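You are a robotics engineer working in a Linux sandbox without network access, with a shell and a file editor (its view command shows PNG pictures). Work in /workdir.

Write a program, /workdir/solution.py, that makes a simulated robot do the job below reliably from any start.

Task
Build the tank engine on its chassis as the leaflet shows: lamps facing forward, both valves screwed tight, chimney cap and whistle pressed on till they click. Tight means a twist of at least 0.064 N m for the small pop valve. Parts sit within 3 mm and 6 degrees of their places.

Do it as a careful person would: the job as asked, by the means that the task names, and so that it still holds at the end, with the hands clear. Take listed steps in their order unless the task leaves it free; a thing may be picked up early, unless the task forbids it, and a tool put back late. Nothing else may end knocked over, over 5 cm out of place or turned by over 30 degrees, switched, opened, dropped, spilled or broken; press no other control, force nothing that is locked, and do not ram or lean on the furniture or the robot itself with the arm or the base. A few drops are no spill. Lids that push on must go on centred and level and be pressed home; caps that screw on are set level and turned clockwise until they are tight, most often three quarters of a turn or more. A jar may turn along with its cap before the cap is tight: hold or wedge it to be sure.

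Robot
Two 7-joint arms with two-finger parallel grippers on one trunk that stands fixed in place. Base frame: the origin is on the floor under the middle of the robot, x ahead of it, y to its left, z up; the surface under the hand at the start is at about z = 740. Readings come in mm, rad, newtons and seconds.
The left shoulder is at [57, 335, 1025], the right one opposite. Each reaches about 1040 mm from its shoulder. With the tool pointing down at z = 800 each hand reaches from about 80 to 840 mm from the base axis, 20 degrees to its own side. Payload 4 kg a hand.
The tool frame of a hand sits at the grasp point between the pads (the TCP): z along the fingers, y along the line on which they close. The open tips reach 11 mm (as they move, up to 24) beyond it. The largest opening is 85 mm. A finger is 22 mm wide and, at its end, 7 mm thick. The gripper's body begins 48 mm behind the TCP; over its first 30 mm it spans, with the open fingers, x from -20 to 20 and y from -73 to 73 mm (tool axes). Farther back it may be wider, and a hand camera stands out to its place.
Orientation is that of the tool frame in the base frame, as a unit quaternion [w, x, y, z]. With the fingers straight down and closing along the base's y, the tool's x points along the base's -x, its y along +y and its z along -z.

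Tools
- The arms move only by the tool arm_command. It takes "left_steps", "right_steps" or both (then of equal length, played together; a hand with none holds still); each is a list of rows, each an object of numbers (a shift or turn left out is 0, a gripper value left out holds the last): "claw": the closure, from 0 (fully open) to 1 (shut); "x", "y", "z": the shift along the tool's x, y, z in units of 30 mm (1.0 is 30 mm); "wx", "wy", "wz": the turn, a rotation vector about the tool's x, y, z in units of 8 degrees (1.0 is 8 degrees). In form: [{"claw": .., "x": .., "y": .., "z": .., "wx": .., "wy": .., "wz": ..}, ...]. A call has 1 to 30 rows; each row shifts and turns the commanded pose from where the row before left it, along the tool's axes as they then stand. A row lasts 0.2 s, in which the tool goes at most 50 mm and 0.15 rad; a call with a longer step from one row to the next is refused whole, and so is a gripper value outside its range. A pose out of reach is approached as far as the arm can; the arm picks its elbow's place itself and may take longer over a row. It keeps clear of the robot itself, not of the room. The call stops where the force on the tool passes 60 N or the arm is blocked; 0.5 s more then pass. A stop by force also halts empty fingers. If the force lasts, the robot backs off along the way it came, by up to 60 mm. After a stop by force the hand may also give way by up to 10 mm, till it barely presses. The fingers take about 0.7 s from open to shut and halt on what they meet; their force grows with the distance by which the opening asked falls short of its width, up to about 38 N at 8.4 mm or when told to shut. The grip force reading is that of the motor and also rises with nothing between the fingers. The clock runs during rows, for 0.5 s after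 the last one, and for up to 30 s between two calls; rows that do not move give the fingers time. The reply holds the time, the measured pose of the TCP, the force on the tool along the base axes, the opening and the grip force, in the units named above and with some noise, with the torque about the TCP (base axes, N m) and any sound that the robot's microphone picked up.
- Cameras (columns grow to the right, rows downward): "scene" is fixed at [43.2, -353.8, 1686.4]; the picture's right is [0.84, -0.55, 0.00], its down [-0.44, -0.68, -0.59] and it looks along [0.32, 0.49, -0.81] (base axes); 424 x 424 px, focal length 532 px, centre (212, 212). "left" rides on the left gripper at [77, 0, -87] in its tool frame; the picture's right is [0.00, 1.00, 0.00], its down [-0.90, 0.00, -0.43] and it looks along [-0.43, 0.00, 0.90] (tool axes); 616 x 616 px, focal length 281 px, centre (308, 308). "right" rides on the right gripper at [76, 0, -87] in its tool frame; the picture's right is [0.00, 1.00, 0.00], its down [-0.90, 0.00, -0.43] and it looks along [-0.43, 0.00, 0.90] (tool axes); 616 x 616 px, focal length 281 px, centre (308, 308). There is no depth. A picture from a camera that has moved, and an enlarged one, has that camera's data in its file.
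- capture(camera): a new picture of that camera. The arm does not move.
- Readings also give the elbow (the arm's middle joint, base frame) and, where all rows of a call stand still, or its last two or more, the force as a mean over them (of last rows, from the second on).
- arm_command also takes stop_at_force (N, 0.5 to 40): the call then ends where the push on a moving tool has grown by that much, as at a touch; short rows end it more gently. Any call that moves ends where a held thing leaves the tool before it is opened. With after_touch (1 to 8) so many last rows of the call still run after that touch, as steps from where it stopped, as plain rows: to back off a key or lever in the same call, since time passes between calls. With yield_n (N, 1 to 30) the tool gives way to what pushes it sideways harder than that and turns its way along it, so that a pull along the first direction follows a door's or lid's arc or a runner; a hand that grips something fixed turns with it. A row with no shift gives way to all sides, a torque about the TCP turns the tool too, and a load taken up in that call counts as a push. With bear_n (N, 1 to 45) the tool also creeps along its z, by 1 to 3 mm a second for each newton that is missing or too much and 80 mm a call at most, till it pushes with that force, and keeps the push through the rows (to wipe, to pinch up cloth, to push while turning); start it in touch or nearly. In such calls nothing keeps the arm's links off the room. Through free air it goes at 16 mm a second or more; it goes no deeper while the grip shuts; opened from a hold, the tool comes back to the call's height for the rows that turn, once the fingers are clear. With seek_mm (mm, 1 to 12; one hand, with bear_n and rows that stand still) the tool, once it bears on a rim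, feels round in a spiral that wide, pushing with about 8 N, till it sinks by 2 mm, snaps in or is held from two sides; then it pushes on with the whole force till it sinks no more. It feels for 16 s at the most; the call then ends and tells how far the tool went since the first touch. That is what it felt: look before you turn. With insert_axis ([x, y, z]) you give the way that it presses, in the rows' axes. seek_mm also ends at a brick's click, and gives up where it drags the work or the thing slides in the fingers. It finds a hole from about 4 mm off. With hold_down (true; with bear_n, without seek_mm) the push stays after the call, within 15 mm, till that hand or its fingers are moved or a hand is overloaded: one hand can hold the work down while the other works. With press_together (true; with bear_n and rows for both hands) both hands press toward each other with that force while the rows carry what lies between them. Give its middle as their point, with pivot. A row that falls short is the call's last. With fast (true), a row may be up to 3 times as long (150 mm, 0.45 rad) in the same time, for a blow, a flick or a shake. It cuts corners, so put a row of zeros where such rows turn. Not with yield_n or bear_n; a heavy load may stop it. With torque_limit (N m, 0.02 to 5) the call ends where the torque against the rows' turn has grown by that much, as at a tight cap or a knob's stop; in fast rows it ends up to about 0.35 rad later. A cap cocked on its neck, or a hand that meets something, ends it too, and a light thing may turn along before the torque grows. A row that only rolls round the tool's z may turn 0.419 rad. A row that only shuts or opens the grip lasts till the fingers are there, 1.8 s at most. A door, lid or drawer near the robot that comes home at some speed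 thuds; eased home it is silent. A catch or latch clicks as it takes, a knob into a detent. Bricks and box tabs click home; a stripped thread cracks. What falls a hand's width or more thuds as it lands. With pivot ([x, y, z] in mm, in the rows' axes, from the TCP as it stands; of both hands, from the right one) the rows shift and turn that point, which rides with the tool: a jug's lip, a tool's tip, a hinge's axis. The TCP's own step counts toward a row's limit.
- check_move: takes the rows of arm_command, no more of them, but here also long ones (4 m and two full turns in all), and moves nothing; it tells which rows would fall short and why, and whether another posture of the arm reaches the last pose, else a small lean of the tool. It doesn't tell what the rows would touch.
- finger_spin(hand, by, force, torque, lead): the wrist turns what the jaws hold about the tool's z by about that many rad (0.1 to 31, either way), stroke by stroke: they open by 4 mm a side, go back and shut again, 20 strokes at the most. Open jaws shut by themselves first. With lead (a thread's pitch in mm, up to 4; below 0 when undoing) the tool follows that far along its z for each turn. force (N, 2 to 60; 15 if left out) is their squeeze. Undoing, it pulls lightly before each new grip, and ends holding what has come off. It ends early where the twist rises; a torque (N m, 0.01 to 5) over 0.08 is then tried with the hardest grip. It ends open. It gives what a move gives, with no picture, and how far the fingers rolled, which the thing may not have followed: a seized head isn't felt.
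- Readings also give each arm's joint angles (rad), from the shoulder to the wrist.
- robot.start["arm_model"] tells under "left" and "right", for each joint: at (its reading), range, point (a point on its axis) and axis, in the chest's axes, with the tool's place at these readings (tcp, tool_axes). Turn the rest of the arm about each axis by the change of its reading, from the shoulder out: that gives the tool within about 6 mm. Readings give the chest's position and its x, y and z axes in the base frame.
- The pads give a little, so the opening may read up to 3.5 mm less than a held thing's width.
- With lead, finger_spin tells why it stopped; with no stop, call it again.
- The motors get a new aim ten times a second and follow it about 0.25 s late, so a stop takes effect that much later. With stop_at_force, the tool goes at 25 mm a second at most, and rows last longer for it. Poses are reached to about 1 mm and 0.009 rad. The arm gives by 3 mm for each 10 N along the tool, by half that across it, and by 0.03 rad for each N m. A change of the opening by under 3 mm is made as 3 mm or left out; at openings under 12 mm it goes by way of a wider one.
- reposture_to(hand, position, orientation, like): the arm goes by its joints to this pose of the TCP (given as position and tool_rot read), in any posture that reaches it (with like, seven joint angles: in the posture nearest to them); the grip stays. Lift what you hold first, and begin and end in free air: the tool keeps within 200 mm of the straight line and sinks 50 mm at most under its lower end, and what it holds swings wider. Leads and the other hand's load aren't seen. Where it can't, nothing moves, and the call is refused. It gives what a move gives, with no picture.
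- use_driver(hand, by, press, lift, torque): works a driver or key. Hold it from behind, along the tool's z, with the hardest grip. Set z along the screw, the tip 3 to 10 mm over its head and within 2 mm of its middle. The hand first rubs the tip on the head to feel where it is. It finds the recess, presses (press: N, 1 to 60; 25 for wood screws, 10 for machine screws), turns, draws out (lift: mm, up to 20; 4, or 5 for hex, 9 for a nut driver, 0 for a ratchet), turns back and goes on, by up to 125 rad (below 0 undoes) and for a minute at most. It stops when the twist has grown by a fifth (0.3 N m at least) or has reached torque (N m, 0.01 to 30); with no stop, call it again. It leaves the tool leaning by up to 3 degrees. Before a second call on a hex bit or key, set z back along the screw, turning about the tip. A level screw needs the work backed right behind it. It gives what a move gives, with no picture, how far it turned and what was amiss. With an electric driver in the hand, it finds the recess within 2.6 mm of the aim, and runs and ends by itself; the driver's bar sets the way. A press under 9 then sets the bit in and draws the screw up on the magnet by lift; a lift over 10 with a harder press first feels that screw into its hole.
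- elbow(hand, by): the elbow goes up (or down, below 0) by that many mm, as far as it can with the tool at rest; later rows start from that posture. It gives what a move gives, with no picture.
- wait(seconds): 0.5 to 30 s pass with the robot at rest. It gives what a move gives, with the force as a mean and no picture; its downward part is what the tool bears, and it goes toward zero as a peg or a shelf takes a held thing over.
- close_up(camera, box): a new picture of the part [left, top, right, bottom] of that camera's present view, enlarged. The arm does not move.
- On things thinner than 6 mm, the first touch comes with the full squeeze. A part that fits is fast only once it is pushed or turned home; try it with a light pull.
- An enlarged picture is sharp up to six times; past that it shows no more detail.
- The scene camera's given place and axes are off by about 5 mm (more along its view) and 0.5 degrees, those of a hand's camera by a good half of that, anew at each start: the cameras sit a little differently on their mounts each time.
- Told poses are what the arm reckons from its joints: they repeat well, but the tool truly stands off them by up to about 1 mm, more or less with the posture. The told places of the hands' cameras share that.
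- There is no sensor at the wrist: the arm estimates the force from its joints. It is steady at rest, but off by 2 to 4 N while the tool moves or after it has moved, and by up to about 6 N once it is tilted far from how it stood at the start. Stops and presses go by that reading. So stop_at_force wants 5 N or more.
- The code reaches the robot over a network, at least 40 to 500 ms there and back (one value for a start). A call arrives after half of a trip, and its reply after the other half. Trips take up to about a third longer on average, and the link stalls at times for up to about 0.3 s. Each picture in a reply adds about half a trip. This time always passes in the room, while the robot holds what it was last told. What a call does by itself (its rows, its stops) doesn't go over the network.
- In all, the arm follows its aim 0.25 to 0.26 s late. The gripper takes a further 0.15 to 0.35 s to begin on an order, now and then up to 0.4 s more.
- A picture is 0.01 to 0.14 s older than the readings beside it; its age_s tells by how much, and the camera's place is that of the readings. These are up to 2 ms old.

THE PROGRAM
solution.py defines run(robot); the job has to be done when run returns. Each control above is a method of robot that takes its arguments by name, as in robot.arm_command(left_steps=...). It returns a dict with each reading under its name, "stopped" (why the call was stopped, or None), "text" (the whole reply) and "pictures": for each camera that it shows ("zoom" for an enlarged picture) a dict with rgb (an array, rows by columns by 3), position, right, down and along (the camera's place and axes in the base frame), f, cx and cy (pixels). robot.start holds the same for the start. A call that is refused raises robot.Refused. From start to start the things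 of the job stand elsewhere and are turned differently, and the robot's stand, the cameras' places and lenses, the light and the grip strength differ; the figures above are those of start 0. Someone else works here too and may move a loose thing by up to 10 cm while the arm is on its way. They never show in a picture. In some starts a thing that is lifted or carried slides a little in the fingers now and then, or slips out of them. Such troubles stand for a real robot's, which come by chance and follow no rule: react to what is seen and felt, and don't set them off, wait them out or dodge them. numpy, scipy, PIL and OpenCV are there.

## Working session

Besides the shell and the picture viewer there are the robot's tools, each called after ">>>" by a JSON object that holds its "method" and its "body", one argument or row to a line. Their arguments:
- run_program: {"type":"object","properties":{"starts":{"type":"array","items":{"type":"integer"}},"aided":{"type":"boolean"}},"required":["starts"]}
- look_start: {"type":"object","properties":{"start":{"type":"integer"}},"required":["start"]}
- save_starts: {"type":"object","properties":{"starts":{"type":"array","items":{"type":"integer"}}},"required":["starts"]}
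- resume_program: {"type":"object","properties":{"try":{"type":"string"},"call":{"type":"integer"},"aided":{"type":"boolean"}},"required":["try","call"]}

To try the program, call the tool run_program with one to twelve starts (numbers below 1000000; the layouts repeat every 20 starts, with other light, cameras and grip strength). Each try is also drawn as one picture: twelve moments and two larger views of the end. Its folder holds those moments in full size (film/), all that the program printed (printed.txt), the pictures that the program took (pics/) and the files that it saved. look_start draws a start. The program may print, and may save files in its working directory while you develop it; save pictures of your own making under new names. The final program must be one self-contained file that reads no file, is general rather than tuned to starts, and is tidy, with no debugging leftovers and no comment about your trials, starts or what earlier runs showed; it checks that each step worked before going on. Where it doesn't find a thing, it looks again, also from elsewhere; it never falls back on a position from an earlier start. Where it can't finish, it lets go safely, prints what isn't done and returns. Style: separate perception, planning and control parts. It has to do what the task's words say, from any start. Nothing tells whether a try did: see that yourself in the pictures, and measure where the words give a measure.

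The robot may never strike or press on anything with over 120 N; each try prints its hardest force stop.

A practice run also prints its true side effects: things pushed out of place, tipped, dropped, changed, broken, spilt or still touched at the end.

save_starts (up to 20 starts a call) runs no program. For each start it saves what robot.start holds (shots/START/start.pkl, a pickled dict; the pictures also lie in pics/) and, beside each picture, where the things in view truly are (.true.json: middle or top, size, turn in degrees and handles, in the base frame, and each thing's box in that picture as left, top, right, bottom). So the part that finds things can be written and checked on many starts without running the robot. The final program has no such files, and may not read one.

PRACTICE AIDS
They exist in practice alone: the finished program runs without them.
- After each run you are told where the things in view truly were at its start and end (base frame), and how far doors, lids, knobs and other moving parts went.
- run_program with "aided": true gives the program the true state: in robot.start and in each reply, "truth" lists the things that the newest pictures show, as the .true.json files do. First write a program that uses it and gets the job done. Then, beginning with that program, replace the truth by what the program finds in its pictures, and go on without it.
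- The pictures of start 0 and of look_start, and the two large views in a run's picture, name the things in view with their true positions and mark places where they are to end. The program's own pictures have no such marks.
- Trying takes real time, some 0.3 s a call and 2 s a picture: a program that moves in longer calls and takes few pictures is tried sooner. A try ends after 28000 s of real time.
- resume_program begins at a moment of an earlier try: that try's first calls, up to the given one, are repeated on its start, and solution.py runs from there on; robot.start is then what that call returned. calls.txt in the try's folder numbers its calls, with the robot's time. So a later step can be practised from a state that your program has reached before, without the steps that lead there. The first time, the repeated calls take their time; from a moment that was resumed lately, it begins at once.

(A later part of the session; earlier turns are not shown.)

View /workdir/view/a.png

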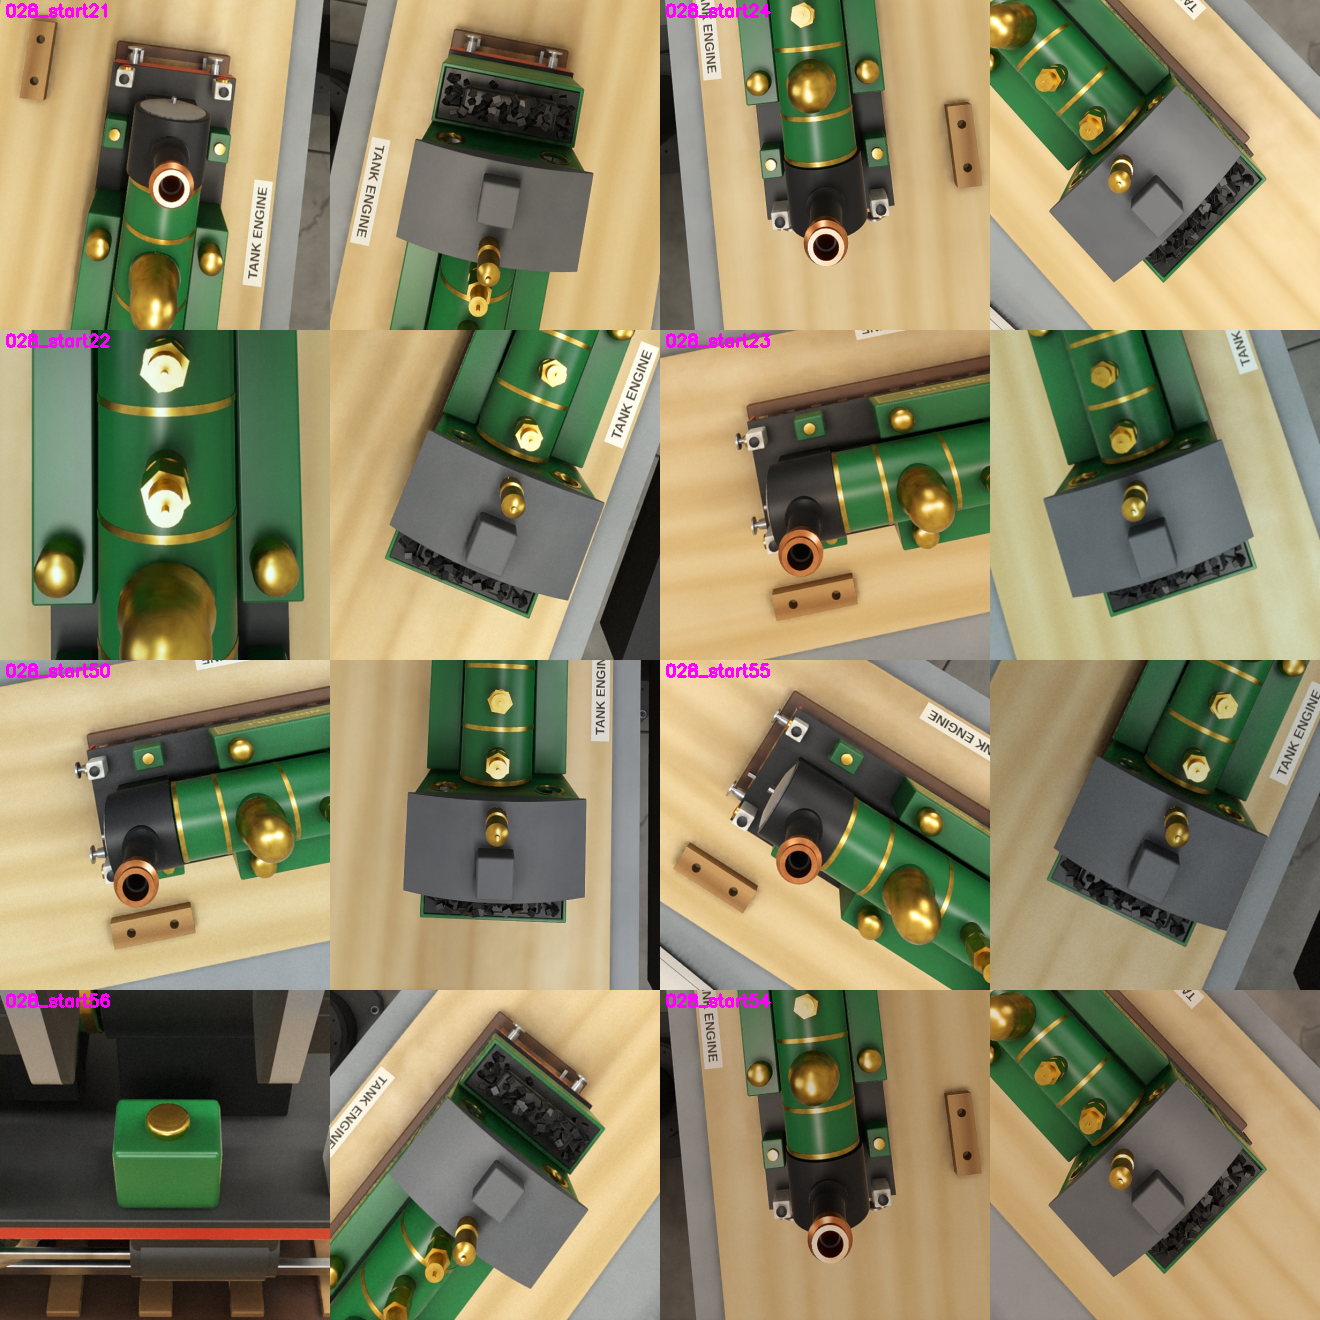

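```bash
cd /workdir && cp -r src /workdir/dev/src_028 && cat src/a_geometry.py src/b_kit.py
```

```text
"""Builds the tank engine on its chassis, in the order of the leaflet.

Lengths are in mm and angles in degrees unless noted. A pose is a 4 x 4 matrix.
The file has five parts: geometry, the kit, perception, planning, and control with the job itself.
"""
import contextlib
import itertools
import math
from collections import Counter, namedtuple
from dataclasses import dataclass
from functools import cached_property, lru_cache

import cv2
import numpy as np
from scipy.spatial import ConvexHull, cKDTree
from scipy.spatial.transform import Rotation

# ======================================================================================
# Geometry
# ======================================================================================

X, Y, Z = np.eye(3)


def unit(v):
    v = np.asarray(v, float)
    return v / np.maximum(np.linalg.norm(v, axis=-1, keepdims=True), 1e-12)


def batches(count, size):
    """Slices that take a long array piece by piece, to spare memory."""
    return [slice(first, first + size) for first in range(0, count, size)]


def pose(rotation=None, position=(0, 0, 0)):
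    T = np.eye(4)
    if rotation is not None:
        T[:3, :3] = rotation
    T[:3, 3] = position
    return T


def shift(x=0.0, y=0.0, z=0.0):
    return pose(position=(x, y, z))


def turn(axis, degrees):
    return pose(Rotation.from_rotvec(unit(axis) * math.radians(degrees)).as_matrix())


def inverse(T):
    return pose(T[:3, :3].T, -T[:3, :3].T @ T[:3, 3])


def apply(T, points):
    return np.asarray(points, float) @ T[:3, :3].T + T[:3, 3]


def rotation_vector(R):
    return Rotation.from_matrix(R).as_rotvec()


def angle_between(a, b):
    return math.degrees(math.acos(float(np.clip(unit(a) @ unit(b), -1, 1))))


def yaw_of(T):
    return math.degrees(math.atan2(T[1, 0] - T[0, 1], T[0, 0] + T[1, 1]))


def swing(a, b):
    """The shortest turn that takes direction a to direction b."""
    axis = np.cross(unit(a), unit(b))
    if np.linalg.norm(axis) < 1e-9:
        axis = np.cross(a, X if abs(unit(a)[0]) < 0.9 else Y)
    return turn(axis, angle_between(a, b))


def nudged(T, step):
    """T shifted by step[:3] and turned about its own origin by step[3:] (rad), in the outer axes."""
    return pose(Rotation.from_rotvec(step[3:]).as_matrix() @ T[:3, :3], T[:3, 3] + step[:3])


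def difference(T, T0):
    """The step for which nudged(T0, step) is T."""
    return np.concatenate([T[:3, 3] - T0[:3, 3], rotation_vector(T[:3, :3] @ T0[:3, :3].T)])


Loft = namedtuple('Loft', 'rings colours')


def loft(rings, colour, closed=True):
    """A skin over rings of points, each anticlockwise about the way from the first to the last."""
    rings = [np.asarray(ring, float) for ring in rings]
    colours = list(colour) if isinstance(colour, (list, tuple)) else [colour] * (len(rings) - 1)
    if closed:
        rings = [rings[0] * 0 + rings[0].mean(0)] + rings + [rings[-1] * 0 + rings[-1].mean(0)]
        colours = colours[:1] + colours + colours[-1:]
    return Loft(np.array(rings), colours)


def moved(T, skin):
    return Loft(apply(T, skin.rings), skin.colours)


def lathe(profile, colour, sides=24):
    """A turned shape about z; the profile lists (radius, height) from the foot outward and up."""
    a = np.arange(sides) * 2 * np.pi / sides
    rings = [np.stack([r * np.cos(a), r * np.sin(a), 0 * a + z], 1) for r, z in profile]
    return loft(rings, colour, closed=False)


def rod(radius, z0, z1, colour, sides=24):
    return lathe([(0, z0), (radius, z0), (radius, z1), (0, z1)], colour, sides)


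def rectangle(half_x, half_y, z, radius=0.0):
    ring = []
    for quarter, (sx, sy) in enumerate([(1, 1), (-1, 1), (-1, -1), (1, -1)]):
        for a in np.radians(90 * quarter + np.array([0, 45, 90] if radius else [0])):
            ring.append([sx * (half_x - radius) + radius * np.cos(a), sy * (half_y - radius) + radius * np.sin(a), z])
    return np.array(ring)


def block(half_x, half_y, z0, z1, colour, x=0.0, y=0.0, radius=0.0, socket=0.0):
    """A box; with a radius its upper and upright edges are rounded, and it may be hollow from below for some depth."""
    rings = [rectangle(half_x - 3, half_y - 3, z, radius / 100) for z in (z0 + socket, z0) if socket]
    rings += [rectangle(half_x, half_y, z0, radius), rectangle(half_x, half_y, z1 - radius, radius)]
    if radius:
        for inset, drop in [(0.293 * radius, 0.293 * radius), (0.99 * radius, 0)]:
            rings.append(rectangle(half_x - inset, half_y - inset, z1 - drop, radius - inset))
    return moved(shift(x, y), loft(rings, colour))


class Mesh:
    """Faces and edges of a set of lofts."""

    def __init__(self, *skins):
        quads, colours, ends, sides, count = [], [], [], [], 0
        for rings, band_colours in skins:
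            bands, n = len(rings) - 1, rings.shape[1]
            following = np.roll(rings, -1, 1)
            quads.append(np.stack([rings[:-1], following[:-1], following[1:], rings[1:]], 2).reshape(-1, 4, 3))
            colours.append(np.repeat(band_colours, n))
            face = count + np.arange(bands * n).reshape(bands, n)
            ends.append(np.stack([rings[1:-1], following[1:-1]], 2).reshape(-1, 2, 3))
            sides.append(np.stack([face[:-1], face[1:]], 2).reshape(-1, 2))
            ends.append(np.stack([rings[:-1], rings[1:]], 2).reshape(-1, 2, 3))
            sides.append(np.stack([np.roll(face, 1, 1), face], 2).reshape(-1, 2))
            count += bands * n
        self.quads, self.colours = np.concatenate(quads), np.concatenate(colours)
        self.ends, self.sides = np.concatenate(ends), np.concatenate(sides)
        cross = np.cross(self.quads[:, 2] - self.quads[:, 0], self.quads[:, 3] - self.quads[:, 1])
        self.normals, self.areas = unit(cross), np.linalg.norm(cross, axis=1) / 2
        self.offsets = (self.normals * self.quads[:, 0]).sum(1)
        first, second = self.sides.T
        self.sharp = ((self.normals[first] * self.normals[second]).sum(1) < math.cos(math.radians(33))) \
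            | (self.colours[first] != self.colours[second])
        self.corners = np.unique(self.quads.reshape(-1, 3).round(3), axis=0)
        self.low, self.high = self.corners.min(0), self.corners.max(0)
        self.middle = (self.low + self.high) / 2
        self.radius = float(np.linalg.norm(self.corners - self.middle, axis=1).max())

    def facing(self, eye):
        return self.normals @ eye > self.offsets

    def cast(self, eye, rays):
        """For rays from the eye, in the mesh's frame: how many ray lengths to the first face, and which it is."""
        reach, face = np.full(len(rays), np.inf), np.full(len(rays), -1)
        to_middle = self.middle - eye
        near = np.flatnonzero(np.linalg.norm(np.cross(unit(rays), to_middle), axis=1) <= self.radius)
        if not len(near):
            return reach, face
        front = np.flatnonzero(self.facing(eye))
        corners = self.quads[front] - eye
        walls = np.cross(corners, np.roll(corners, -1, 1)).astype(np.float32)
        for batch in batches(len(near), 4000):
            directions = rays[near[batch]].astype(np.float32)
            inside = np.ones((len(directions), len(front)), bool)
            for k in range(4):
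                inside &= directions @ walls[:, k].T <= 0
            i, j = np.nonzero(inside)
            i, j = near[batch][i], front[j]
            t = (self.offsets[j] - self.normals[j] @ eye) / np.minimum((self.normals[j] * rays[i]).sum(1), -1e-12)
            order = np.argsort(-t)
            reach[i[order]], face[i[order]] = t[order], j[order]
        return reach, face

    @lru_cache(maxsize=None)
    def surface(self, spacing):
        """Points spread over the faces, about so far apart, with the face that each lies on."""
        points, faces = [], []
        for index, (a, b, c, d) in enumerate(self.quads):
            across = max(np.linalg.norm(b - a), np.linalg.norm(c - d))
            along = max(np.linalg.norm(d - a), np.linalg.norm(c - b))
            u, v = np.meshgrid(*[np.linspace(0.02, 0.98, int(length / spacing * 1.5) + 2) for length in (across, along)])
            u, v = u.reshape(-1, 1), v.reshape(-1, 1)
            points.append((a * (1 - u) + b * u) * (1 - v) + (d * (1 - u) + c * u) * v)
            faces.append(np.full(len(u), index))
        points, faces = np.concatenate(points), np.concatenate(faces)
        outermost = np.argsort(-np.linalg.norm(points - self.middle, axis=1))
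        keep = outermost[np.unique(np.floor(points[outermost] / spacing), axis=0, return_index=True)[1]]
        return points[keep], faces[keep]


# ======================================================================================
# The kit and the hand
# ======================================================================================

WOOD, TABLE, GREEN, BLACK, BRASS, COPPER, WHITE, RED, GREY, STEEL, BEECH, BROWN, PAPER, ROUGH = range(14)  # ROUGH: no clean edges
ALONG_X = turn(Y, 90)
BOARD_TOP, TABLE_TOP, FOOTPLATE = 749.0, 739.0, 73.0

# Two opposite faces that the fingers can hold: the axis between them, their distance, and the
# middle and half size of the patch that the pads may touch. The penalty ranks the choices.
Pinch = namedtuple('Pinch', 'axis width middle half penalty', defaults=[0.0])


@dataclass(frozen=True, eq=False)
class Kind:
    """A sort of part. Its frame has the origin in the middle of its foot and x toward the engine's front."""
    name: str
    mesh: Mesh
    pinches: tuple = ()
    folds: int = 1          # how often it repeats in a turn about z; 0 for a round part
    count: int = 1
    standing: bool = True   # whether it can stand upright on a flat surface


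def chassis_mesh():
    def pad(x, y, half_x, half_y):
        rings = [rectangle(half_x - inset, half_y - inset, z) for inset, z in [(3.5, FOOTPLATE), (3.5, 76), (5.3, 80)]]
        return moved(shift(x, y), loft(rings + [rectangle(0, 0, 80)], [BLACK, GREY, WHITE], closed=False))

    pads = [pad(-145, 0, 22, 54), pad(-93, 0, 28, 54), pad(-42, 0, 20, 26), pad(84, 0, 9, 16), pad(126, 0, 22, 22)]
    for side in (-1, 1):
        pads += [pad(0, 42 * side, 62, 13), pad(116, 44 * side, 12, 9), pad(162, 42 * side, 7, 7)]
    buffers = [block(8, 7, 53, 67, ROUGH, x, y) for x in (-178, 178) for y in (-34, 34)]
    return Mesh(block(170.7, 55.9, 70, FOOTPLATE, BLACK), block(170, 53, 9, 70, ROUGH), block(186.5, 62, 0, 9, BROWN),
                *buffers, *pads)


def boiler_mesh():
    profile, colours = [(0, -81.5)], []
    for band in (-80, -43, 1.4, 46.2, 80):
        profile += [(27.1, band - 1.6), (27.1, band + 1.6)]
        colours += [GREEN, BRASS]
    barrel = moved(shift(z=46) @ ALONG_X, lathe(profile + [(0, 81.5)], colours + [GREEN], 32))
    bush = lathe([(7.8, 70), (7.8, 82), (4.6, 82), (4.0, 81), (4.0, 74), (0, 74)], [COPPER] * 3 + [ROUGH] * 2)
    core = lathe([(17, 66), (17, 74), (9.9, 74), (9.9, 88), (7.8, 92), (0, 92)], [GREEN] * 2 + [COPPER] * 3)
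    return Mesh(barrel, block(20, 26, 0, 42, GREEN, x=-61.5, socket=8), block(9, 16, 0, 26, BLACK, x=64.5, socket=8),
                moved(shift(-62.5), bush), moved(shift(-22.5), bush), moved(shift(26), core))


def smokebox_mesh():
    drum = lathe([(0, -24), (29, -24), (29, 23), (25.5, 23), (24.5, 24), (0, 28)], [BLACK] * 3 + [STEEL] * 2, 32)
    dart = lathe([(1.8, 26), (1.8, 33), (0, 33)], STEEL, 12)
    peg = lathe([(13, 70), (13, 76), (6, 76), (6, 83.6), (4.6, 86), (0, 86)], [BLACK] * 2 + [STEEL] * 3)
    return Mesh(block(22, 22, 0, 30, BLACK, socket=8), *[moved(shift(z=46) @ ALONG_X, skin) for skin in (drum, dart)], peg)


def walls(half_x, half_y, height, floor):
    """A box with an open top, and without a floor if that is at zero."""
    profile = [(3, 8)] * (floor > 0) + [(3, 0), (0, 0), (0, height), (3, height), (3, floor)]
    return loft([rectangle(half_x - inset, half_y - inset, z) for inset, z in profile], GREEN, closed=floor > 0)


def cab_mesh():
    ring = lathe([(11, 28), (11, 28.6), (8.5, 28.6), (8.5, 28)], BRASS)
    pane = rectangle(14.7, 16.5, 0, 4)
    window = loft([pane * 0 + 50.9 * Z, pane + 50.9 * Z, pane + 54.1 * Z, pane * 0 + 54.1 * Z], [ROUGH, GREEN, ROUGH], closed=False)
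    return Mesh(walls(28, 54, 88, 0), *[moved(turn(Z, a) @ shift(0, y, 70) @ ALONG_X, ring) for a in (0, 180) for y in (-36, 36)],
                *[moved(shift(z=62.5) @ turn(X, a), window) for a in (90, -90)])


def roof_mesh():
    arc = [(y, 18.9 - 9.2 * (y / 57) ** 2) for y in np.linspace(-57, 57, 9)]
    shell = loft([[(30, y, 8), (-30, y, 8), (-30, y, z), (30, y, z)] for y, z in arc], GREY)
    spigot = lathe([(6.6, 18), (6.6, 19.9), (2.45, 19.9), (2.45, 26.9), (1.85, 27.7), (0, 27.7)], BRASS)
    return Mesh(shell, block(24.5, 50.5, 0, 8, ROUGH), block(12, 11, 17, 29, GREY, x=-10), moved(shift(20), spigot))


def lamp_mesh():
    knob = lathe([(2.7, 18.7), (2.7, 21), (4.5, 21.5), (2.5, 22.7), (0, 23.1)], BLACK, 12)
    lens = lathe([(5.5, 7), (5.5, 9), (4.3, 9), (2.6, 9.9), (0, 10.3)], [BRASS] * 2 + [RED] * 2)
    return Mesh(block(7.1, 7.1, 0.8, 18.7, WHITE, radius=1, socket=8), knob, moved(shift(z=11.2) @ ALONG_X, lens))


def turned_pinch(radius, z0, z1, penalty=0.0):
    return Pinch(1, 2 * radius, (0, 0, (z0 + z1) / 2), (0, 0, (z1 - z0) / 2), penalty)


def box_pinches(half_x, half_y, z0, z1, x=0.0, penalties=(0, 0, 12)):
    half = np.array([half_x, half_y, (z1 - z0) / 2])
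    return tuple(Pinch(axis, 2 * half[axis], (x, 0, (z0 + z1) / 2), tuple(half), penalties[axis])
                 for axis in range(3) if half[axis] < 38 and penalties[axis] is not None)


def end_pinch(length, radius):
    return Pinch(2, length, (0, 0, length / 2), (radius, radius, 0), 14)


BOARD = Kind('board', Mesh(block(165, 400, 0, 9.98, WOOD), block(10, 55, 9.98, BOARD_TOP - TABLE_TOP, PAPER, x=-151)))
CARD = Kind('leaflet', Mesh(moved(turn(Y, 30) @ shift(1), block(1, 211, 0, 301, PAPER))))
CHASSIS = Kind('chassis', chassis_mesh())
RACK = Kind('rack', Mesh(block(42.6, 13.1, 0, 10, BEECH), *[moved(shift(x), lathe([(4.7, 10.02), (0, 10.02)], BROWN))
                                                           for x in (-22.5, 22.5)]), folds=2)
TANK = Kind('side tank', Mesh(block(62, 12.8, 0, 40, GREEN, radius=1.2, socket=8),
                              moved(shift(44), lathe([(6, 40), (6, 44.5), (4.8, 47), (0, 47)], BRASS))),
            box_pinches(62, 13, 0, 40, penalties=(None, 0, 12)), count=2)
BOILER = Kind('boiler', boiler_mesh(), (Pinch(1, 54, (-5, 0, 46), (22, 0, 0)), Pinch(0, 20, (26, 0, 82), (0, 0, 6), 25)))
SMOKEBOX = Kind('smokebox', smokebox_mesh(), (Pinch(1, 58, (0, 0, 46), (22, 0, 0)), Pinch(0, 50, (1, 0, 46), (0, 15, 15), 12)))
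VALVE = Kind('valve', Mesh(lathe([(0, 0), (3, 0), (3.7, 0.7), (3.7, 8)], BRASS), rod(8.15, 8, 20.05, BRASS, 6),
                           lathe([(5.45, 20.05), (4.45, 23.15), (5.45, 29.05), (1.1, 29.05), (1.1, 33.05), (0, 33.05)], BRASS)),
             (turned_pinch(8.1, 8, 20), end_pinch(33, 1)), folds=0, count=2, standing=False)
LID = Kind('filler lid', Mesh(lathe([(0, 8), (6.5, 8), (6.5, 0), (8.95, 0), (8.95, 10), (7, 11.2), (3.5, 11.8), (0, 12)], BRASS)),
           (turned_pinch(9, 0, 10), end_pinch(12, 6)), folds=0, count=2)
DOME = Kind('dome cover', Mesh(lathe([(0, 19), (10.5, 19), (10.5, 0), (17.05, 0), (17.05, 0.8), (14.45, 5.5), (14.45, 19.8),
                                      (13.7, 23.6), (11.7, 27), (8.5, 29.8), (4.5, 31.5), (0, 32.1)], BRASS)),
            (turned_pinch(14.5, 5, 20),), folds=0)
CHIMNEY = Kind('chimney', Mesh(lathe([(0, 11), (6.5, 11), (6.5, 0), (13.05, 0), (13.05, 0.4), (10.05, 5.3), (10.05, 29.9), (7, 29.9),
                                      (7, 34.8), (6, 36), (4.95, 36), (4.95, 24), (0, 24)], [ROUGH] * 2 + [BLACK] * 8 + [ROUGH] * 2)),
               (turned_pinch(10, 5, 30), end_pinch(36, 5)), folds=0)
CAP = Kind('chimney cap', Mesh(lathe([(7.2, 0), (10.15, 0), (10.15, 5.8), (12.55, 8.5), (10.05, 10.45), (10.05, 12.25), (7.2, 12.25),
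                                      (7.2, 0)], COPPER)),
           (turned_pinch(12.5, 5, 11), end_pinch(12, 9)), folds=0)
BUNKER = Kind('bunker', Mesh(walls(22, 54, 50, 43)), box_pinches(22, 54, 0, 50), folds=2)
COAL = Kind('coal', Mesh(block(18.4, 50.4, 0, 6, BLACK), block(10, 35, 6, 19, ROUGH)),
            box_pinches(10, 35, 6, 19, penalties=(0, 10, None)) + box_pinches(18.4, 50.4, 0, 6, penalties=(10, None, None)), folds=2)
CAB = Kind('cab', cab_mesh(), box_pinches(28, 54, 0, 88), folds=2)
ROOF = Kind('roof', roof_mesh(), box_pinches(12, 11, 19, 29, -10, (4, 0, None)) + box_pinches(30, 40, 8, 15, 0, (6, None, None)))
WHISTLE = Kind('whistle', Mesh(lathe([(0, 7), (2.75, 7), (2.75, 0), (6.45, 0), (6.45, 7.05), (3.5, 7.05), (3.5, 10), (6.1, 10),
                                      (6.1, 21.05), (3.55, 23.65), (1.5, 23.65), (1.5, 26.05), (0, 26.05)], [ROUGH] * 2 + [BRASS] * 10)),
               (turned_pinch(6.3, 1, 21), end_pinch(26, 1.5)), folds=0)
LAMP = Kind('lamp', lamp_mesh(), box_pinches(7, 7, 0, 19, penalties=(None, 0, None)) + (Pinch(0, 16, (1, 0, 11), (0, 5, 5), 8),), count=2)
SANDBOX = Kind('sandbox', Mesh(block(12.1, 9.1, 0.6, 18.7, GREEN, radius=1.2, socket=8),
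                               lathe([(5, 18.7), (5, 21.5), (4.5, 22), (0, 22)], BRASS)),
               box_pinches(12, 9, 0, 19, penalties=(0, 0, None)), folds=2, count=2)
LOOSE_KINDS = (BOILER, CAB, BUNKER, TANK, SMOKEBOX, ROOF, COAL, RACK, CHIMNEY, DOME, SANDBOX, CAP, LAMP, VALVE, WHISTLE, LID)

# A place on the engine: what goes there, on which earlier place, where on it, over what depth the two engage, how the part
# is made fast, how far short of home the fingers may have to let it go, and how far forward it keeps to pass its neighbour.
Seat = namedtuple('Seat', 'name kind on at depth joint drop berth', defaults=['loose', 0.0, 0.0])
CROWNS = {CAP: 10.5, WHISTLE: 21.3}     # the heights at which the fingertips bear on the parts that click
LEAFLET = (
    Seat('left side tank', TANK, 'chassis', (0, 42, FOOTPLATE), 7),
    Seat('right side tank', TANK, 'chassis', (0, -42, FOOTPLATE), 7),
    Seat('boiler', BOILER, 'chassis', (19.5, 0, FOOTPLATE), 7, drop=5.0),
    Seat('smokebox', SMOKEBOX, 'chassis', (126, 0, FOOTPLATE), 7, berth=3.0),
    Seat('rear valve', VALVE, 'boiler', (-62.5, 0, 74), 8, 'screw', 4.2),
    Seat('front valve', VALVE, 'boiler', (-22.5, 0, 74), 8, 'screw', 4.2),
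    Seat('left filler lid', LID, 'left side tank', (44, 0, 40), 7),
    Seat('right filler lid', LID, 'right side tank', (44, 0, 40), 7),
    Seat('dome cover', DOME, 'boiler', (26, 0, 74), 18),
    Seat('chimney', CHIMNEY, 'smokebox', (0, 0, 76), 10),
    Seat('chimney cap', CAP, 'chimney', (0, 0, 30), 6, 'click'),
    Seat('bunker', BUNKER, 'chassis', (-145, 0, FOOTPLATE), 7),
    Seat('coal', COAL, 'bunker', (0, 0, 43), 7),
    Seat('cab', CAB, 'chassis', (-93, 0, FOOTPLATE), 7),
    Seat('roof', ROOF, 'cab', (0, 0, 80), 8),
    Seat('whistle', WHISTLE, 'roof', (20, 0, 19.9), 8, 'click'),
    Seat('left lamp', LAMP, 'chassis', (162, 42, FOOTPLATE), 7),
    Seat('right lamp', LAMP, 'chassis', (162, -42, FOOTPLATE), 7),
    Seat('left sandbox', SANDBOX, 'chassis', (116, 44, FOOTPLATE), 7),
    Seat('right sandbox', SANDBOX, 'chassis', (116, -44, FOOTPLATE), 7),
)

FULL_GAP = 85.0
VALVE_FLATS = 14.1
DOWN = pose(np.diag([-1.0, 1.0, -1.0]))


def finger_tip(gap):
    """How far the fingers reach beyond the TCP at this opening."""
    return math.sqrt(57.5 ** 2 - (gap / 2 - 5.7) ** 2) - 33


@lru_cache(maxsize=None)
def hand_pieces(inner, outer):
    """The hand as six-sided convex pieces in the tool frame, its fingers swept from one opening to the other."""
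    def piece(*sections):
        return loft([[(x1, y1, z), (x0, y1, z), (x0, y0, z), (x1, y0, z)] for z, x0, x1, y0, y1 in sections], BLACK)

    a, b, tip, high = inner / 2, outer / 2, max(finger_tip(inner), finger_tip(outer)), finger_tip(outer)
    finger = [piece((high - 38, -11, 11, a, b + 7.5), (tip, -11, 11, a, b + 7.5)),
              piece((high - 45, -13.5, 13.5, a + 1, b + 31), (high - 3, -7.5, 7.5, a + 6, b + 13.5)),
              piece((-80, -19.5, 19.5, 6, 72), (tip - 39, -19.5, 19.5, a + 0.5, b + 30))]
    body = [piece((-80, -38, 38, -42, 42), (-50, -21, 21, -17, 17)), piece((-360, -47, 47, -47, 47), (-80, -38, 38, -44, 44)),
            piece((-112, -62, -30, -22, 22), (-68, -62, -30, -22, 22)), piece((-180, 30, 88, -47, 47), (-143, 30, 88, -47, 47))]
    camera = piece((-125, 40, 103, -17, 17), (-78, 60, 96, -17, 17))
    return finger + [moved(turn(Z, 180), skin) for skin in finger] + body + [camera]


@lru_cache(maxsize=None)
def finger_mesh(gap):
    """The part of the hand that its own camera sees."""
    return Mesh(*hand_pieces(gap, gap)[:8])


@dataclass(eq=False)
class Thing:
    kind: Kind
    pose: np.ndarray
    seat: Seat = None       # where on the engine it has been put
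    fast: bool = False      # whether it has been seen or felt to be home there
    lost: bool = False      # whether it has failed to show at this pose
    stopovers: int = 0      # how often it has been set down on its way
    presses: int = 0        # how often it has been pressed down to its seat
    fallen: bool = False    # whether it may have tumbled since it was laid out

    @property
    def middle(self):
        return apply(self.pose, self.kind.mesh.middle)

    @property
    def body(self):
        return self.kind.mesh, self.pose
```

```bash
cd /workdir && cat src/c2_search.py
```

```text
# The range of each material in brightness, red over green and green over blue: logarithms, against the board's wood.
# Further lines for a material cover its highlights and its sides, which mirror the wood.
NEUTRAL = (-0.19, -0.05), (-0.36, -0.17)
PALETTE = [
    (WOOD, (-0.85, 0.25), (-0.05, 0.06), (-0.10, 0.10)),
    (TABLE, (-0.30, 0.25), *NEUTRAL),
    (GREEN, (-2.2, 0.3), (-1.5, -0.2), (-0.2, 0.6)),
    (GREEN, (-1.3, -0.25), (-0.2, 0.02), (0.18, 0.42)),
    (BLACK, (-3.0, -0.4), (-0.18, 0.0), (-0.36, -0.08)),
    (BLACK, (-3.0, -1.25), (-0.1, 0.06), (-0.2, 0.03)),
    (BRASS, (-1.3, 0.6), (0.0, 0.33), (0.24, 1.3)),
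    (BRASS, (-0.2, 0.6), (-0.06, 0.1), (0.24, 1.3)),
    (BRASS, (0.28, 0.9), (-0.14, 0.1), (-0.2, 0.3)),
    (COPPER, (-1.5, 0.3), (0.2, 0.8), (-0.05, 0.5)),
    (WHITE, (-0.15, 0.8), *NEUTRAL),
    (WHITE, (-0.75, 0.0), (-0.08, 0.06), (-0.17, 0.05)),
    (RED, (-2.2, -0.3), (0.5, 1.8), (-0.3, 0.4)),
    (GREY, (-1.1, -0.2), *NEUTRAL),
    (STEEL, (-0.9, 0.9), (-0.19, 0.0), (-0.36, -0.1)),
    (BEECH, (-1.3, 0.05), (0.09, 0.25), (-0.03, 0.22)),
    (BROWN, (-2.0, -0.55), (0.04, 0.3), (-0.17, 0.1)),
    (PAPER, (0.0, 0.8), (-0.15, -0.02), (-0.3, -0.12)),
    (ROUGH, (-3.0, -0.4), (-0.2, 0.3), (-0.36, 0.1)),
]
SOFTNESS = (0.12, 0.04, 0.07)


def likeness(rgb, wood_at, tints):
    """For each material, how well each pixel fits it, from 0 to 1. Colours count against the wood seen in a mask, or before."""
    red, green, blue = np.log(rgb.astype(np.float32) + 12).transpose(2, 0, 1)
    features = green, red - green, green - blue
    warm = wood_at & (abs(features[1] - 0.13) < 0.09) & (abs(features[2] - 0.29) < 0.16) & (green > 4.4)
    if warm.mean() > 0.1:
        wood = [np.median(f[warm]) for f in features]
        tints.append(wood)
    else:
        wood = np.median(tints, 0) if tints else (5.15, 0.13, 0.29)
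    layers = np.zeros((ROUGH + 1,) + green.shape, np.float32)
    for material, *ranges in PALETTE:
        match = 1
        for values, middle, (low, high), soft in zip(features, wood, ranges, SOFTNESS):
            beyond = abs(values - np.float32(middle + (low + high) / 2)) - (high - low) / 2
            match = match * np.clip(1 - beyond / soft, 0, 1)
        layers[material] = np.maximum(layers[material], match)
    return layers


class Evidence:
    """The colours of a view, at half its size, beside what the things known so far would show there."""

    def __init__(self, view, things):
        self.view, self.size = view, view.size // 2
        self.rays = view.rays(np.moveaxis(np.indices(self.size[::-1])[::-1], 0, -1).reshape(-1, 2) * 2 + 1.0)
        self.depth = (TABLE_TOP - view.eye[2]) / np.minimum(self.rays[:, 2], -1e-3)
        self.shown = np.full(len(self.rays), TABLE)
        self.open = np.ones(len(self.rays), bool)
        for mesh, T in view.blockers:
            self.open &= view.cast(mesh, T, self.rays)[1] < 0
        self.things, self.explained = [], None
        self.add(*things)
        wood_at = (self.shown == WOOD) if (self.shown == WOOD).any() else self.open & (self.shown == TABLE)
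        small = cv2.resize(view.rgb, tuple(self.size), interpolation=cv2.INTER_AREA)
        self.layers = likeness(small, wood_at.reshape(self.size[::-1]), view.tints).reshape(ROUGH + 1, -1)

    def add(self, *things):
        self.things += things
        for mesh, T in (thing.body for thing in things):
            reach, face = self.view.cast(mesh, T, self.rays)
            nearer = reach < self.depth
            self.depth[nearer], self.shown[nearer], self.explained = reach[nearer], mesh.colours[face[nearer]], None

    def locate(self, points):
        """The index of each point's pixel, and whether the point is in sight."""
        pixels, depths = self.view.project(points)
        cells = np.clip(pixels / 2, 0, self.size - 1).astype(np.int32)
        index = cells[..., 1] * self.size[0] + cells[..., 0]
        return index, self.view.within(pixels, 0) & self.open[index] & (depths < self.depth[index] + 4)

    def gains(self, points, materials):
        """How much better its material fits each point's pixel than what is known to be there; and whether it is in sight."""
        if self.explained is None:
            self.explained = np.zeros(len(self.rays), np.float32)
            for material in np.unique(self.shown):
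                near = cv2.dilate((self.shown == material).astype(np.uint8).reshape(self.size[::-1]), np.ones((3, 3), np.uint8))
                self.explained = np.maximum(self.explained, self.layers[material] * near.ravel())
        index, seen = self.locate(points)
        return (self.layers[materials, index] - self.explained[index]) * seen, seen

    def match(self, kind, T):
        """For a part that is known to be there: how many of its points show in their colour, and how many are in sight."""
        shape, middle = template(kind), apply(T, kind.mesh.middle)
        index, seen = self.locate(middle + shape.points @ T[:3, :3].T)
        weights = seen * np.maximum(shape.normals @ (unit(self.view.eye - middle) @ T[:3, :3]), 0)
        return np.array([self.layers[shape.materials, index] @ weights, weights.sum()])


Template = namedtuple('Template', 'points normals materials hull area')
COMPASS = np.array([[math.cos(a), math.sin(a)] for a in np.arange(10) * np.pi / 5])


@lru_cache(maxsize=None)
def template(kind):
    """Points on a part, about its middle, in random order. They favour what is seen from all round, and rare materials."""
    mesh, random, hits = kind.mesh, np.random.default_rng(0), []
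    ways = unit(random.normal(size=(60, 3)))
    for way in ways:
        eye = mesh.middle + 20 * mesh.radius * way
        aims = random.uniform(-1, 1, (300, 2)) @ swing(Z, way)[:3, :2].T * mesh.radius + mesh.middle
        reach, face = mesh.cast(eye, aims - eye)
        hits.append(np.column_stack([eye + (aims - eye)[face >= 0] * reach[face >= 0, None] - mesh.middle, face[face >= 0]]))
    hits = np.concatenate(hits)
    materials = mesh.colours[hits[:, 3].astype(int)]
    odds = np.bincount(materials)[materials] ** -0.4
    chosen = hits[random.choice(len(hits), 600, replace=False, p=odds / odds.sum())]
    points, faces = chosen[:, :3], chosen[:, 3].astype(int)
    hull = mesh.corners[np.unique((mesh.corners @ np.concatenate([ways[:20], -ways[:20]]).T).argmax(0))] - mesh.middle
    return Template(points, mesh.normals[faces], mesh.colours[faces], hull, 16 * mesh.radius ** 2 * len(hits) / (60 * 300))


def halo(kind, turns, middles, item):
    """For parts in many poses: on what share of a line round their outline their main material shows in a view."""
    shape = template(kind)
    hull = middles[:, None] + shape.hull @ turns.transpose(0, 2, 1)
    outermost = (item.view.project(hull)[0] @ COMPASS.T).argmax(1)
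    ring = np.take_along_axis(hull, outermost[..., None], 1) + (4 + 0.08 * kind.mesh.radius) * COMPASS @ item.view.axes[:, :2].T
    steps = np.roll(ring, 1, 1) - ring
    lengths = np.linalg.norm(steps @ item.view.axes[:, :2], axis=2)
    shown = sum(np.maximum(item.gains(ring + t * steps, np.bincount(shape.materials).argmax())[0], 0) for t in (0.25, 0.75)) / 2
    return (shown * lengths).sum(1) / lengths.sum(1)


def colour_scores(kind, turns, middles, evidence, count, strict=1.0):
    """For parts in many poses: the area (mm2) in a view that their colours explain anew, and that as a share of it all.

    The same colours just outside a part's outline count against it, as far as the score is strict.
    """
    points, normals, materials = (values[:count] for values in template(kind)[:3])
    total, weight, views = np.zeros((3, len(turns)))
    for item in evidence:
        pixels, depths = item.view.project(middles)
        near = np.flatnonzero(item.view.within(pixels, -0.5 * kind.mesh.radius * item.view.f / depths[:, None]))
        facing = np.maximum(np.einsum('ni,nij->nj', unit(item.view.eye - middles[near]), turns[near]) @ normals.T, 0)
        gains, seen = item.gains(middles[near, None] + points @ turns[near].transpose(0, 2, 1), materials)
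        gains, seen = (gains * facing).sum(1), (seen * facing).sum(1)
        hopeful = near[gains > 0]
        total[near] += gains
        total[hopeful] -= 0.7 * strict * halo(kind, turns[hopeful], middles[hopeful], item) * seen[gains > 0]
        weight[near] += seen
        views[near] += seen / np.maximum(facing.sum(1), 1e-6)
    return total / np.maximum(views, 1) * template(kind).area / len(points), total / np.maximum(weight, 0.1 * len(points))


@lru_cache(maxsize=None)
def rests(kind):
    """The turns in which a part can lie on a level surface. The one in which it is laid out comes first."""
    sides = [turn(axis, 90) for axis in {0: [Y], 1: [Y, -Y, X, -X], 2: [Y, X]}[kind.folds]]
    ends = [np.eye(4), turn(X, 180)] * kind.standing
    return np.array(sides + ends if kind is WHISTLE else ends + sides)[:, :3, :3]


def apart(kind, turns, middles, other_turn, other_middle):
    """Roughly how far the ends of parts in these poses are from those of another."""
    sideways = [np.linalg.norm(turns[..., 0] - sign * other_turn[:, 0], axis=-1) for sign in (1, -1)]
    spun = {0: 0, 1: sideways[0], 2: np.minimum(*sideways)}[kind.folds]
    swung = np.linalg.norm(turns[..., 2] - other_turn[:, 2], axis=-1)
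    return np.linalg.norm(middles - other_middle, axis=-1) + 0.7 * kind.mesh.radius * np.maximum(swung, spun)


def square(spot, half):
    return np.array([spot[0] - half, spot[1] - half, spot[0] + half, spot[1] + half])


def colour_candidates(kind, evidence, scene, zone, tumbled, effort):
    """The poses in a zone (x0, y0, x1, y1) that the colours speak most for, by rounds of random trials near the best.

    A part that has tumbled may lie in any way and on top of other things.
    """
    random, mesh, shape = np.random.default_rng(effort), kind.mesh, template(kind)
    feet = np.concatenate([shape.points[:30], shape.hull])
    terrain = scene.heights().at if tumbled else scene.ground

    def random_turns(n):
        lying = rests(kind)[random.integers(len(rests(kind)) if tumbled else 1, size=n)]
        level = Rotation.from_rotvec(random.uniform(0, 2 * np.pi, (n, 1)) * Z).as_matrix() @ lying
        return np.where(random.random((n, 1, 1)) < 0.4 * tumbled, Rotation.random(n, random).as_matrix(), level)

    n = effort * int(np.clip((zone[2] - zone[0]) * (zone[3] - zone[1]) / (3 if tumbled else 0.7 * min(mesh.radius, 30)), 3000, 32000))
    turns = random_turns(n)
    middles = np.column_stack([random.uniform(zone[:2], zone[2:], (n, 2)), random.choice([0.0, 2000.0], n)])
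    for spread, keep in [(0.5, 40), (0.35, 30), (0.22, 22), (0.13, 16), (0.08, 12), (0.04, 10), (0, 3 + kind.count + 2 * tumbled)]:
        scores, count = np.zeros(len(turns)), 36 if len(turns) == n else 100 if spread > 0.15 else 220
        for batch in batches(len(turns), 2000):
            reach = feet @ turns[batch].transpose(0, 2, 1)
            low, high = ((level(reach + middles[batch, None]) - reach[..., 2]).max(1) for level in (scene.ground, terrain))
            middles[batch, 2] = np.clip(middles[batch, 2], low, np.maximum(low, high))
            scores[batch] = colour_scores(kind, turns[batch], middles[batch], evidence, count, 1 - 1.7 * spread)[0]
        scores[((middles[:, :2] < zone[:2]) | (middles[:, :2] > zone[2:])).any(1)] = 0
        if not tumbled:
            tilt = np.degrees(np.arccos(np.clip(turns[:, 2] @ rests(kind)[0, 2], -1, 1)))
            scores[tilt > np.where(abs(scene.inset(middles)) < mesh.radius, min(35, 700 / mesh.radius), 0.1)] = 0
        best = []
        while len(best) < keep * (1 + effort) / 2 and scores.max() > 0.01 * shape.area:
            best.append(scores.argmax())
            scores[apart(kind, turns, middles, turns[best[-1]], middles[best[-1]]) < 0.55 * mesh.radius] = 0
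            scores[np.linalg.norm(middles - middles[best[-1]], axis=1) < mesh.radius] *= 0.93 if tumbled else 0.75
        if not spread or not best:
            return [pose(turns[i], middles[i] - turns[i] @ mesh.middle) for i in best]
        parents = np.repeat(best, 50)
        noise = random.normal(size=(len(parents), 6)) * spread * random.random((len(parents), 1))
        noise[:, 3:5] *= random.random((len(parents), 1)) < 0.35
        noise[:, 5] += np.pi / 2 * random.integers(4, size=len(parents)) * (random.random(len(parents)) < 0.15)
        noise[::50] = 0
        middles = middles[parents] + noise[:, :3] * min(mesh.radius, 60)
        turns = Rotation.from_rotvec(noise[:, 3:] * [1.5, 1.5, 1]).as_matrix() @ turns[parents]
        fresh = (random.random(len(parents)) < spread) & (np.arange(len(parents)) % 50 > 0)
        turns[fresh] = random_turns(len(parents))[fresh]


def footing(kind, T):
    """The height of the surface on which a part would rest in this pose."""
    if kind is VALVE:
        return T[2, 3] - VALVE_FLATS / 2
    return T[2, 3] if T[2, 2] > 0.9 else apply(T, kind.mesh.corners)[:, 2].min()


def levelled(kind, T, scene, tolerance=4.0):
    """The pose of a part that lies flat on the board or on the table within so many degrees of T, or None."""
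    ups = rests(kind)[:, 2]
    up = ups[np.argmax(ups @ T[2, :3])]
    if kind.folds == 0 and abs(up[2]) < 0.5:
        up = unit(T[2, :3] * [1, 1, 0])
        if kind is VALVE:
            up = apply(turn(Z, 60 * round(math.degrees(math.atan2(up[1], up[0])) / 60)), X)
    middle = apply(T, kind.mesh.middle)
    result = shift(*middle) @ swing(T[:3, :3] @ up, Z) @ shift(*-middle) @ T
    rise = scene.ground(middle) - footing(kind, result)
    flat = abs(T[2, :3] @ up) > math.cos(math.radians(tolerance)) or kind is VALVE and abs(T[2, 2]) < math.sin(math.radians(tolerance))
    return shift(z=rise) @ result if flat and abs(rise) < 3 + 0.15 * tolerance else None


def with_symmetry(kind, T, known):
    """Adds that a round part's turn about its own axis is of no concern."""
    return known + looseness(T, 1e3, (1e3, 1e3, 0.1), T[:3, :3]) if kind.folds == 0 and kind is not VALVE else known


def lying_loose(kind, T, slack, level):
    """How well a part's pose is known if it may be so many mm off, and if it lies level on the ground or not."""
    rise, tilt = (0.4, 0.3) if level else (0.6 * slack, 2 * slack)
    return with_symmetry(kind, T, looseness(T, (slack, slack, rise), (tilt, tilt, 3 * slack), pivot=apply(T, kind.mesh.middle)))


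Sighting = namedtuple('Sighting', 'thing support gain merit')


def sighted(kind, T, evidence, scene, rough=True):
    """A candidate, rough or already within a few mm, fitted to the edges and judged by them and by its colours."""
    middle, radius = apply(T, kind.mesh.middle), kind.mesh.radius
    near = sorted(evidence, key=lambda item: np.linalg.norm(item.view.project(middle)[0] - item.view.size / 2))[:4]
    views = [item.view for item in near if item.view.within(item.view.project(middle)[0], -radius)]
    others = [thing.body for thing in evidence[0].things if np.linalg.norm(thing.middle - middle) < thing.kind.mesh.radius + radius + 50]
    reaches = (9, 5, 3, 1.8) if rough and radius > 40 else (4, 2.5, 1.5) if rough else (2.5, 1.5)
    flat, found = levelled(kind, T, scene, 16), []
    if flat is not None:
        found.append(fit(kind.mesh, flat, views, lying_loose(kind, flat, reaches[0], True), others, reaches))
    if flat is None or found[0].support < 0.55 and scene.inset(middle) < radius:
        free = fit(kind.mesh, T, views, lying_loose(kind, T, reaches[0], False), others, reaches[:1] + reaches)
        if flat is None or levelled(kind, free.pose, scene) is None:
            found.append(free._replace(support=0.93 * free.support))
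    best = max(found, key=lambda result: result.support)
    gain = float(colour_scores(kind, best.pose[None, :3, :3], apply(best.pose, kind.mesh.middle)[None], near, 1000)[1][0])
    support = best.support * min(1, best.shown / 60)
    return Sighting(Thing(kind, best.pose), support, gain, support + 0.5 * gain)


def presence(kind, found, evidence):
    """How surely a known part shows as it was fitted, by its edges and its colours."""
    matched, seen = sum(item.match(kind, found.pose) for item in evidence)
    return found.support + 0.5 * matched / max(seen, 1)


def look_alikes(kind, T, tumbled):
    """The same part turned about its middle in the ways that leave its outline much as it is."""
    size, middle, result = kind.mesh.high - kind.mesh.low, kind.mesh.middle, []
    for R in Rotation.create_group('O').as_matrix():
        other = T @ shift(*middle) @ pose(R) @ shift(*-middle)
        same = [apart(kind, U[:3, :3], middle, other[:3, :3], middle) < 1 for U in [T] + result]
        stays = other[2, :3] @ T[2, :3] > 0.9 if kind.folds else max(abs(T[2, 2]), abs(other[2, 2])) < 0.75
        if not any(same) and (abs(abs(R) @ size - size) < 0.3 * size).all() and (tumbled or stays):
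            result.append(other)
    return result


def overlap(first, second):
    """Whether two things would take up the same room: a good share of the smaller lies deep under the skin of the larger."""
    small, large = sorted((first, second), key=lambda thing: thing.kind.mesh.radius)
    mesh = small.kind.mesh
    if np.linalg.norm(small.middle - large.middle) > mesh.radius + large.kind.mesh.radius:
        return False
    inner = apply(inverse(large.pose) @ small.pose, mesh.middle + 0.7 * template(small.kind).points[:60])
    skin, faces = large.kind.mesh.surface(3.0)
    nearest = np.linalg.norm(inner[:, None] - skin, axis=2).argmin(1)
    return (((inner - skin[nearest]) * large.kind.mesh.normals[faces[nearest]]).sum(1) < 0.5).mean() > 0.35


def best_reading(sighting, evidence, scene, tumbled, margin=0.0):
    """A sighting, or one of its look-alikes if that is better by a margin."""
    kind = sighting.thing.kind
    rivals = [sighted(kind, T, evidence, scene) for T in look_alikes(kind, sighting.thing.pose, tumbled)]
    return max([sighting] + rivals, key=lambda rival: rival.merit + margin * (rival is sighting))


def nearby(thing, evidence, scene):
    """Sightings of a thing round the spot where it was. A long one that has been pushed lengthwise still half shows at that spot."""
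    zone = square(thing.middle, 25 + thing.kind.mesh.radius)
    found = [sighted(thing.kind, T, evidence, scene) for T in colour_candidates(thing.kind, evidence, scene, zone, False, 1)]
    return [sighting for sighting in found if not any(overlap(sighting.thing, other) for other in scene.known(scene.board, scene.chassis, thing))]


def find_things(scene, views, wanted, zone, tumbled=False, bar=0.78):
    """Looks for the wanted kinds, the large ones first, and notes in the scene those that it is sure of.

    Gives the leads to the rest: the sightings that fell short, the best first.
    """
    evidence, wanted = [Evidence(view, scene.known()) for view in views], list(wanted)
    leads = []
    for effort in (1, 3) if views else ():
        leads = []
        for kind in sorted(set(wanted), key=lambda kind: (-template(kind).area, kind.name)):
            candidates = [thing.pose for thing in scene.things if thing.kind is kind and thing.lost]
            for anyhow in {False, tumbled}:
                candidates += colour_candidates(kind, evidence, scene, zone, anyhow, effort)
            for sighting in sorted((sighted(kind, T, evidence, scene) for T in candidates), key=lambda sighting: -sighting.merit):
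                if kind not in wanted or any(overlap(sighting.thing, other) for other in scene.known(scene.board, scene.chassis)):
                    continue
                if sighting.merit > bar - 0.25:
                    sighting = best_reading(sighting, evidence, scene, tumbled)
                if sighting.merit > bar:
                    wanted.remove(kind)
                    scene.note(sighting.thing)
                    for item in evidence:
                        item.add(sighting.thing)
                else:
                    leads.append(sighting)
    return sorted((lead for lead in leads if lead.thing.kind in wanted and lead.merit > 0.4), key=lambda lead: -lead.merit)


def fit_sheet(kind, T, views, others):
    return fit(kind.mesh, T, views, looseness(T, (8, 8, 0.2), (0.02, 0.02, 1.5)), others, (18, 11, 7, 4))


def find_sheet(kind, views, others, near, span):
    """The board or the leaflet, within a span of a spot: first where its material ends all round its outline, then by its edges."""
    evidence, face = [Evidence(view, []) for view in views], np.argmax(kind.mesh.normals[:, 2] * kind.mesh.areas)
    material, corners = {BOARD: (WOOD, rectangle(*BOARD.mesh.high)), CARD: (PAPER, kind.mesh.quads[face])}[kind]
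    sides = list(zip(corners, np.roll(corners, 1, 0)))
    outline = np.concatenate([np.linspace(a, b, 25) for a, b in sides])
    outward = np.repeat([unit((a + b) / 2 - corners.mean(0)) for a, b in sides], 25, 0)
    origins = np.stack(np.meshgrid(*[np.arange(-half, half + 1, 11) for half in span], [0]), -1).reshape(-1, 1, 3) + [*near, TABLE_TOP]
    trials = []
    for yaw in np.arange(-20, 21, 2):
        scores = 0
        for item in evidence:
            (inner, inner_seen), (outer, outer_seen) = (item.locate(apply(turn(Z, yaw), outline + margin * outward) + origins)
                                                        for margin in (-8, 11))
            scores += (item.layers[material, inner] * (1 - item.layers[material, outer]) * inner_seen * outer_seen).sum(1)
        trials.append((scores.max(), shift(*origins[scores.argmax(), 0]) @ turn(Z, yaw)))
    T = max(trials, key=lambda trial: trial[0])[1]
    found = fit_sheet(kind, T, views, others)
    return Thing(kind, found.pose) if found.support > 0.3 else None
```

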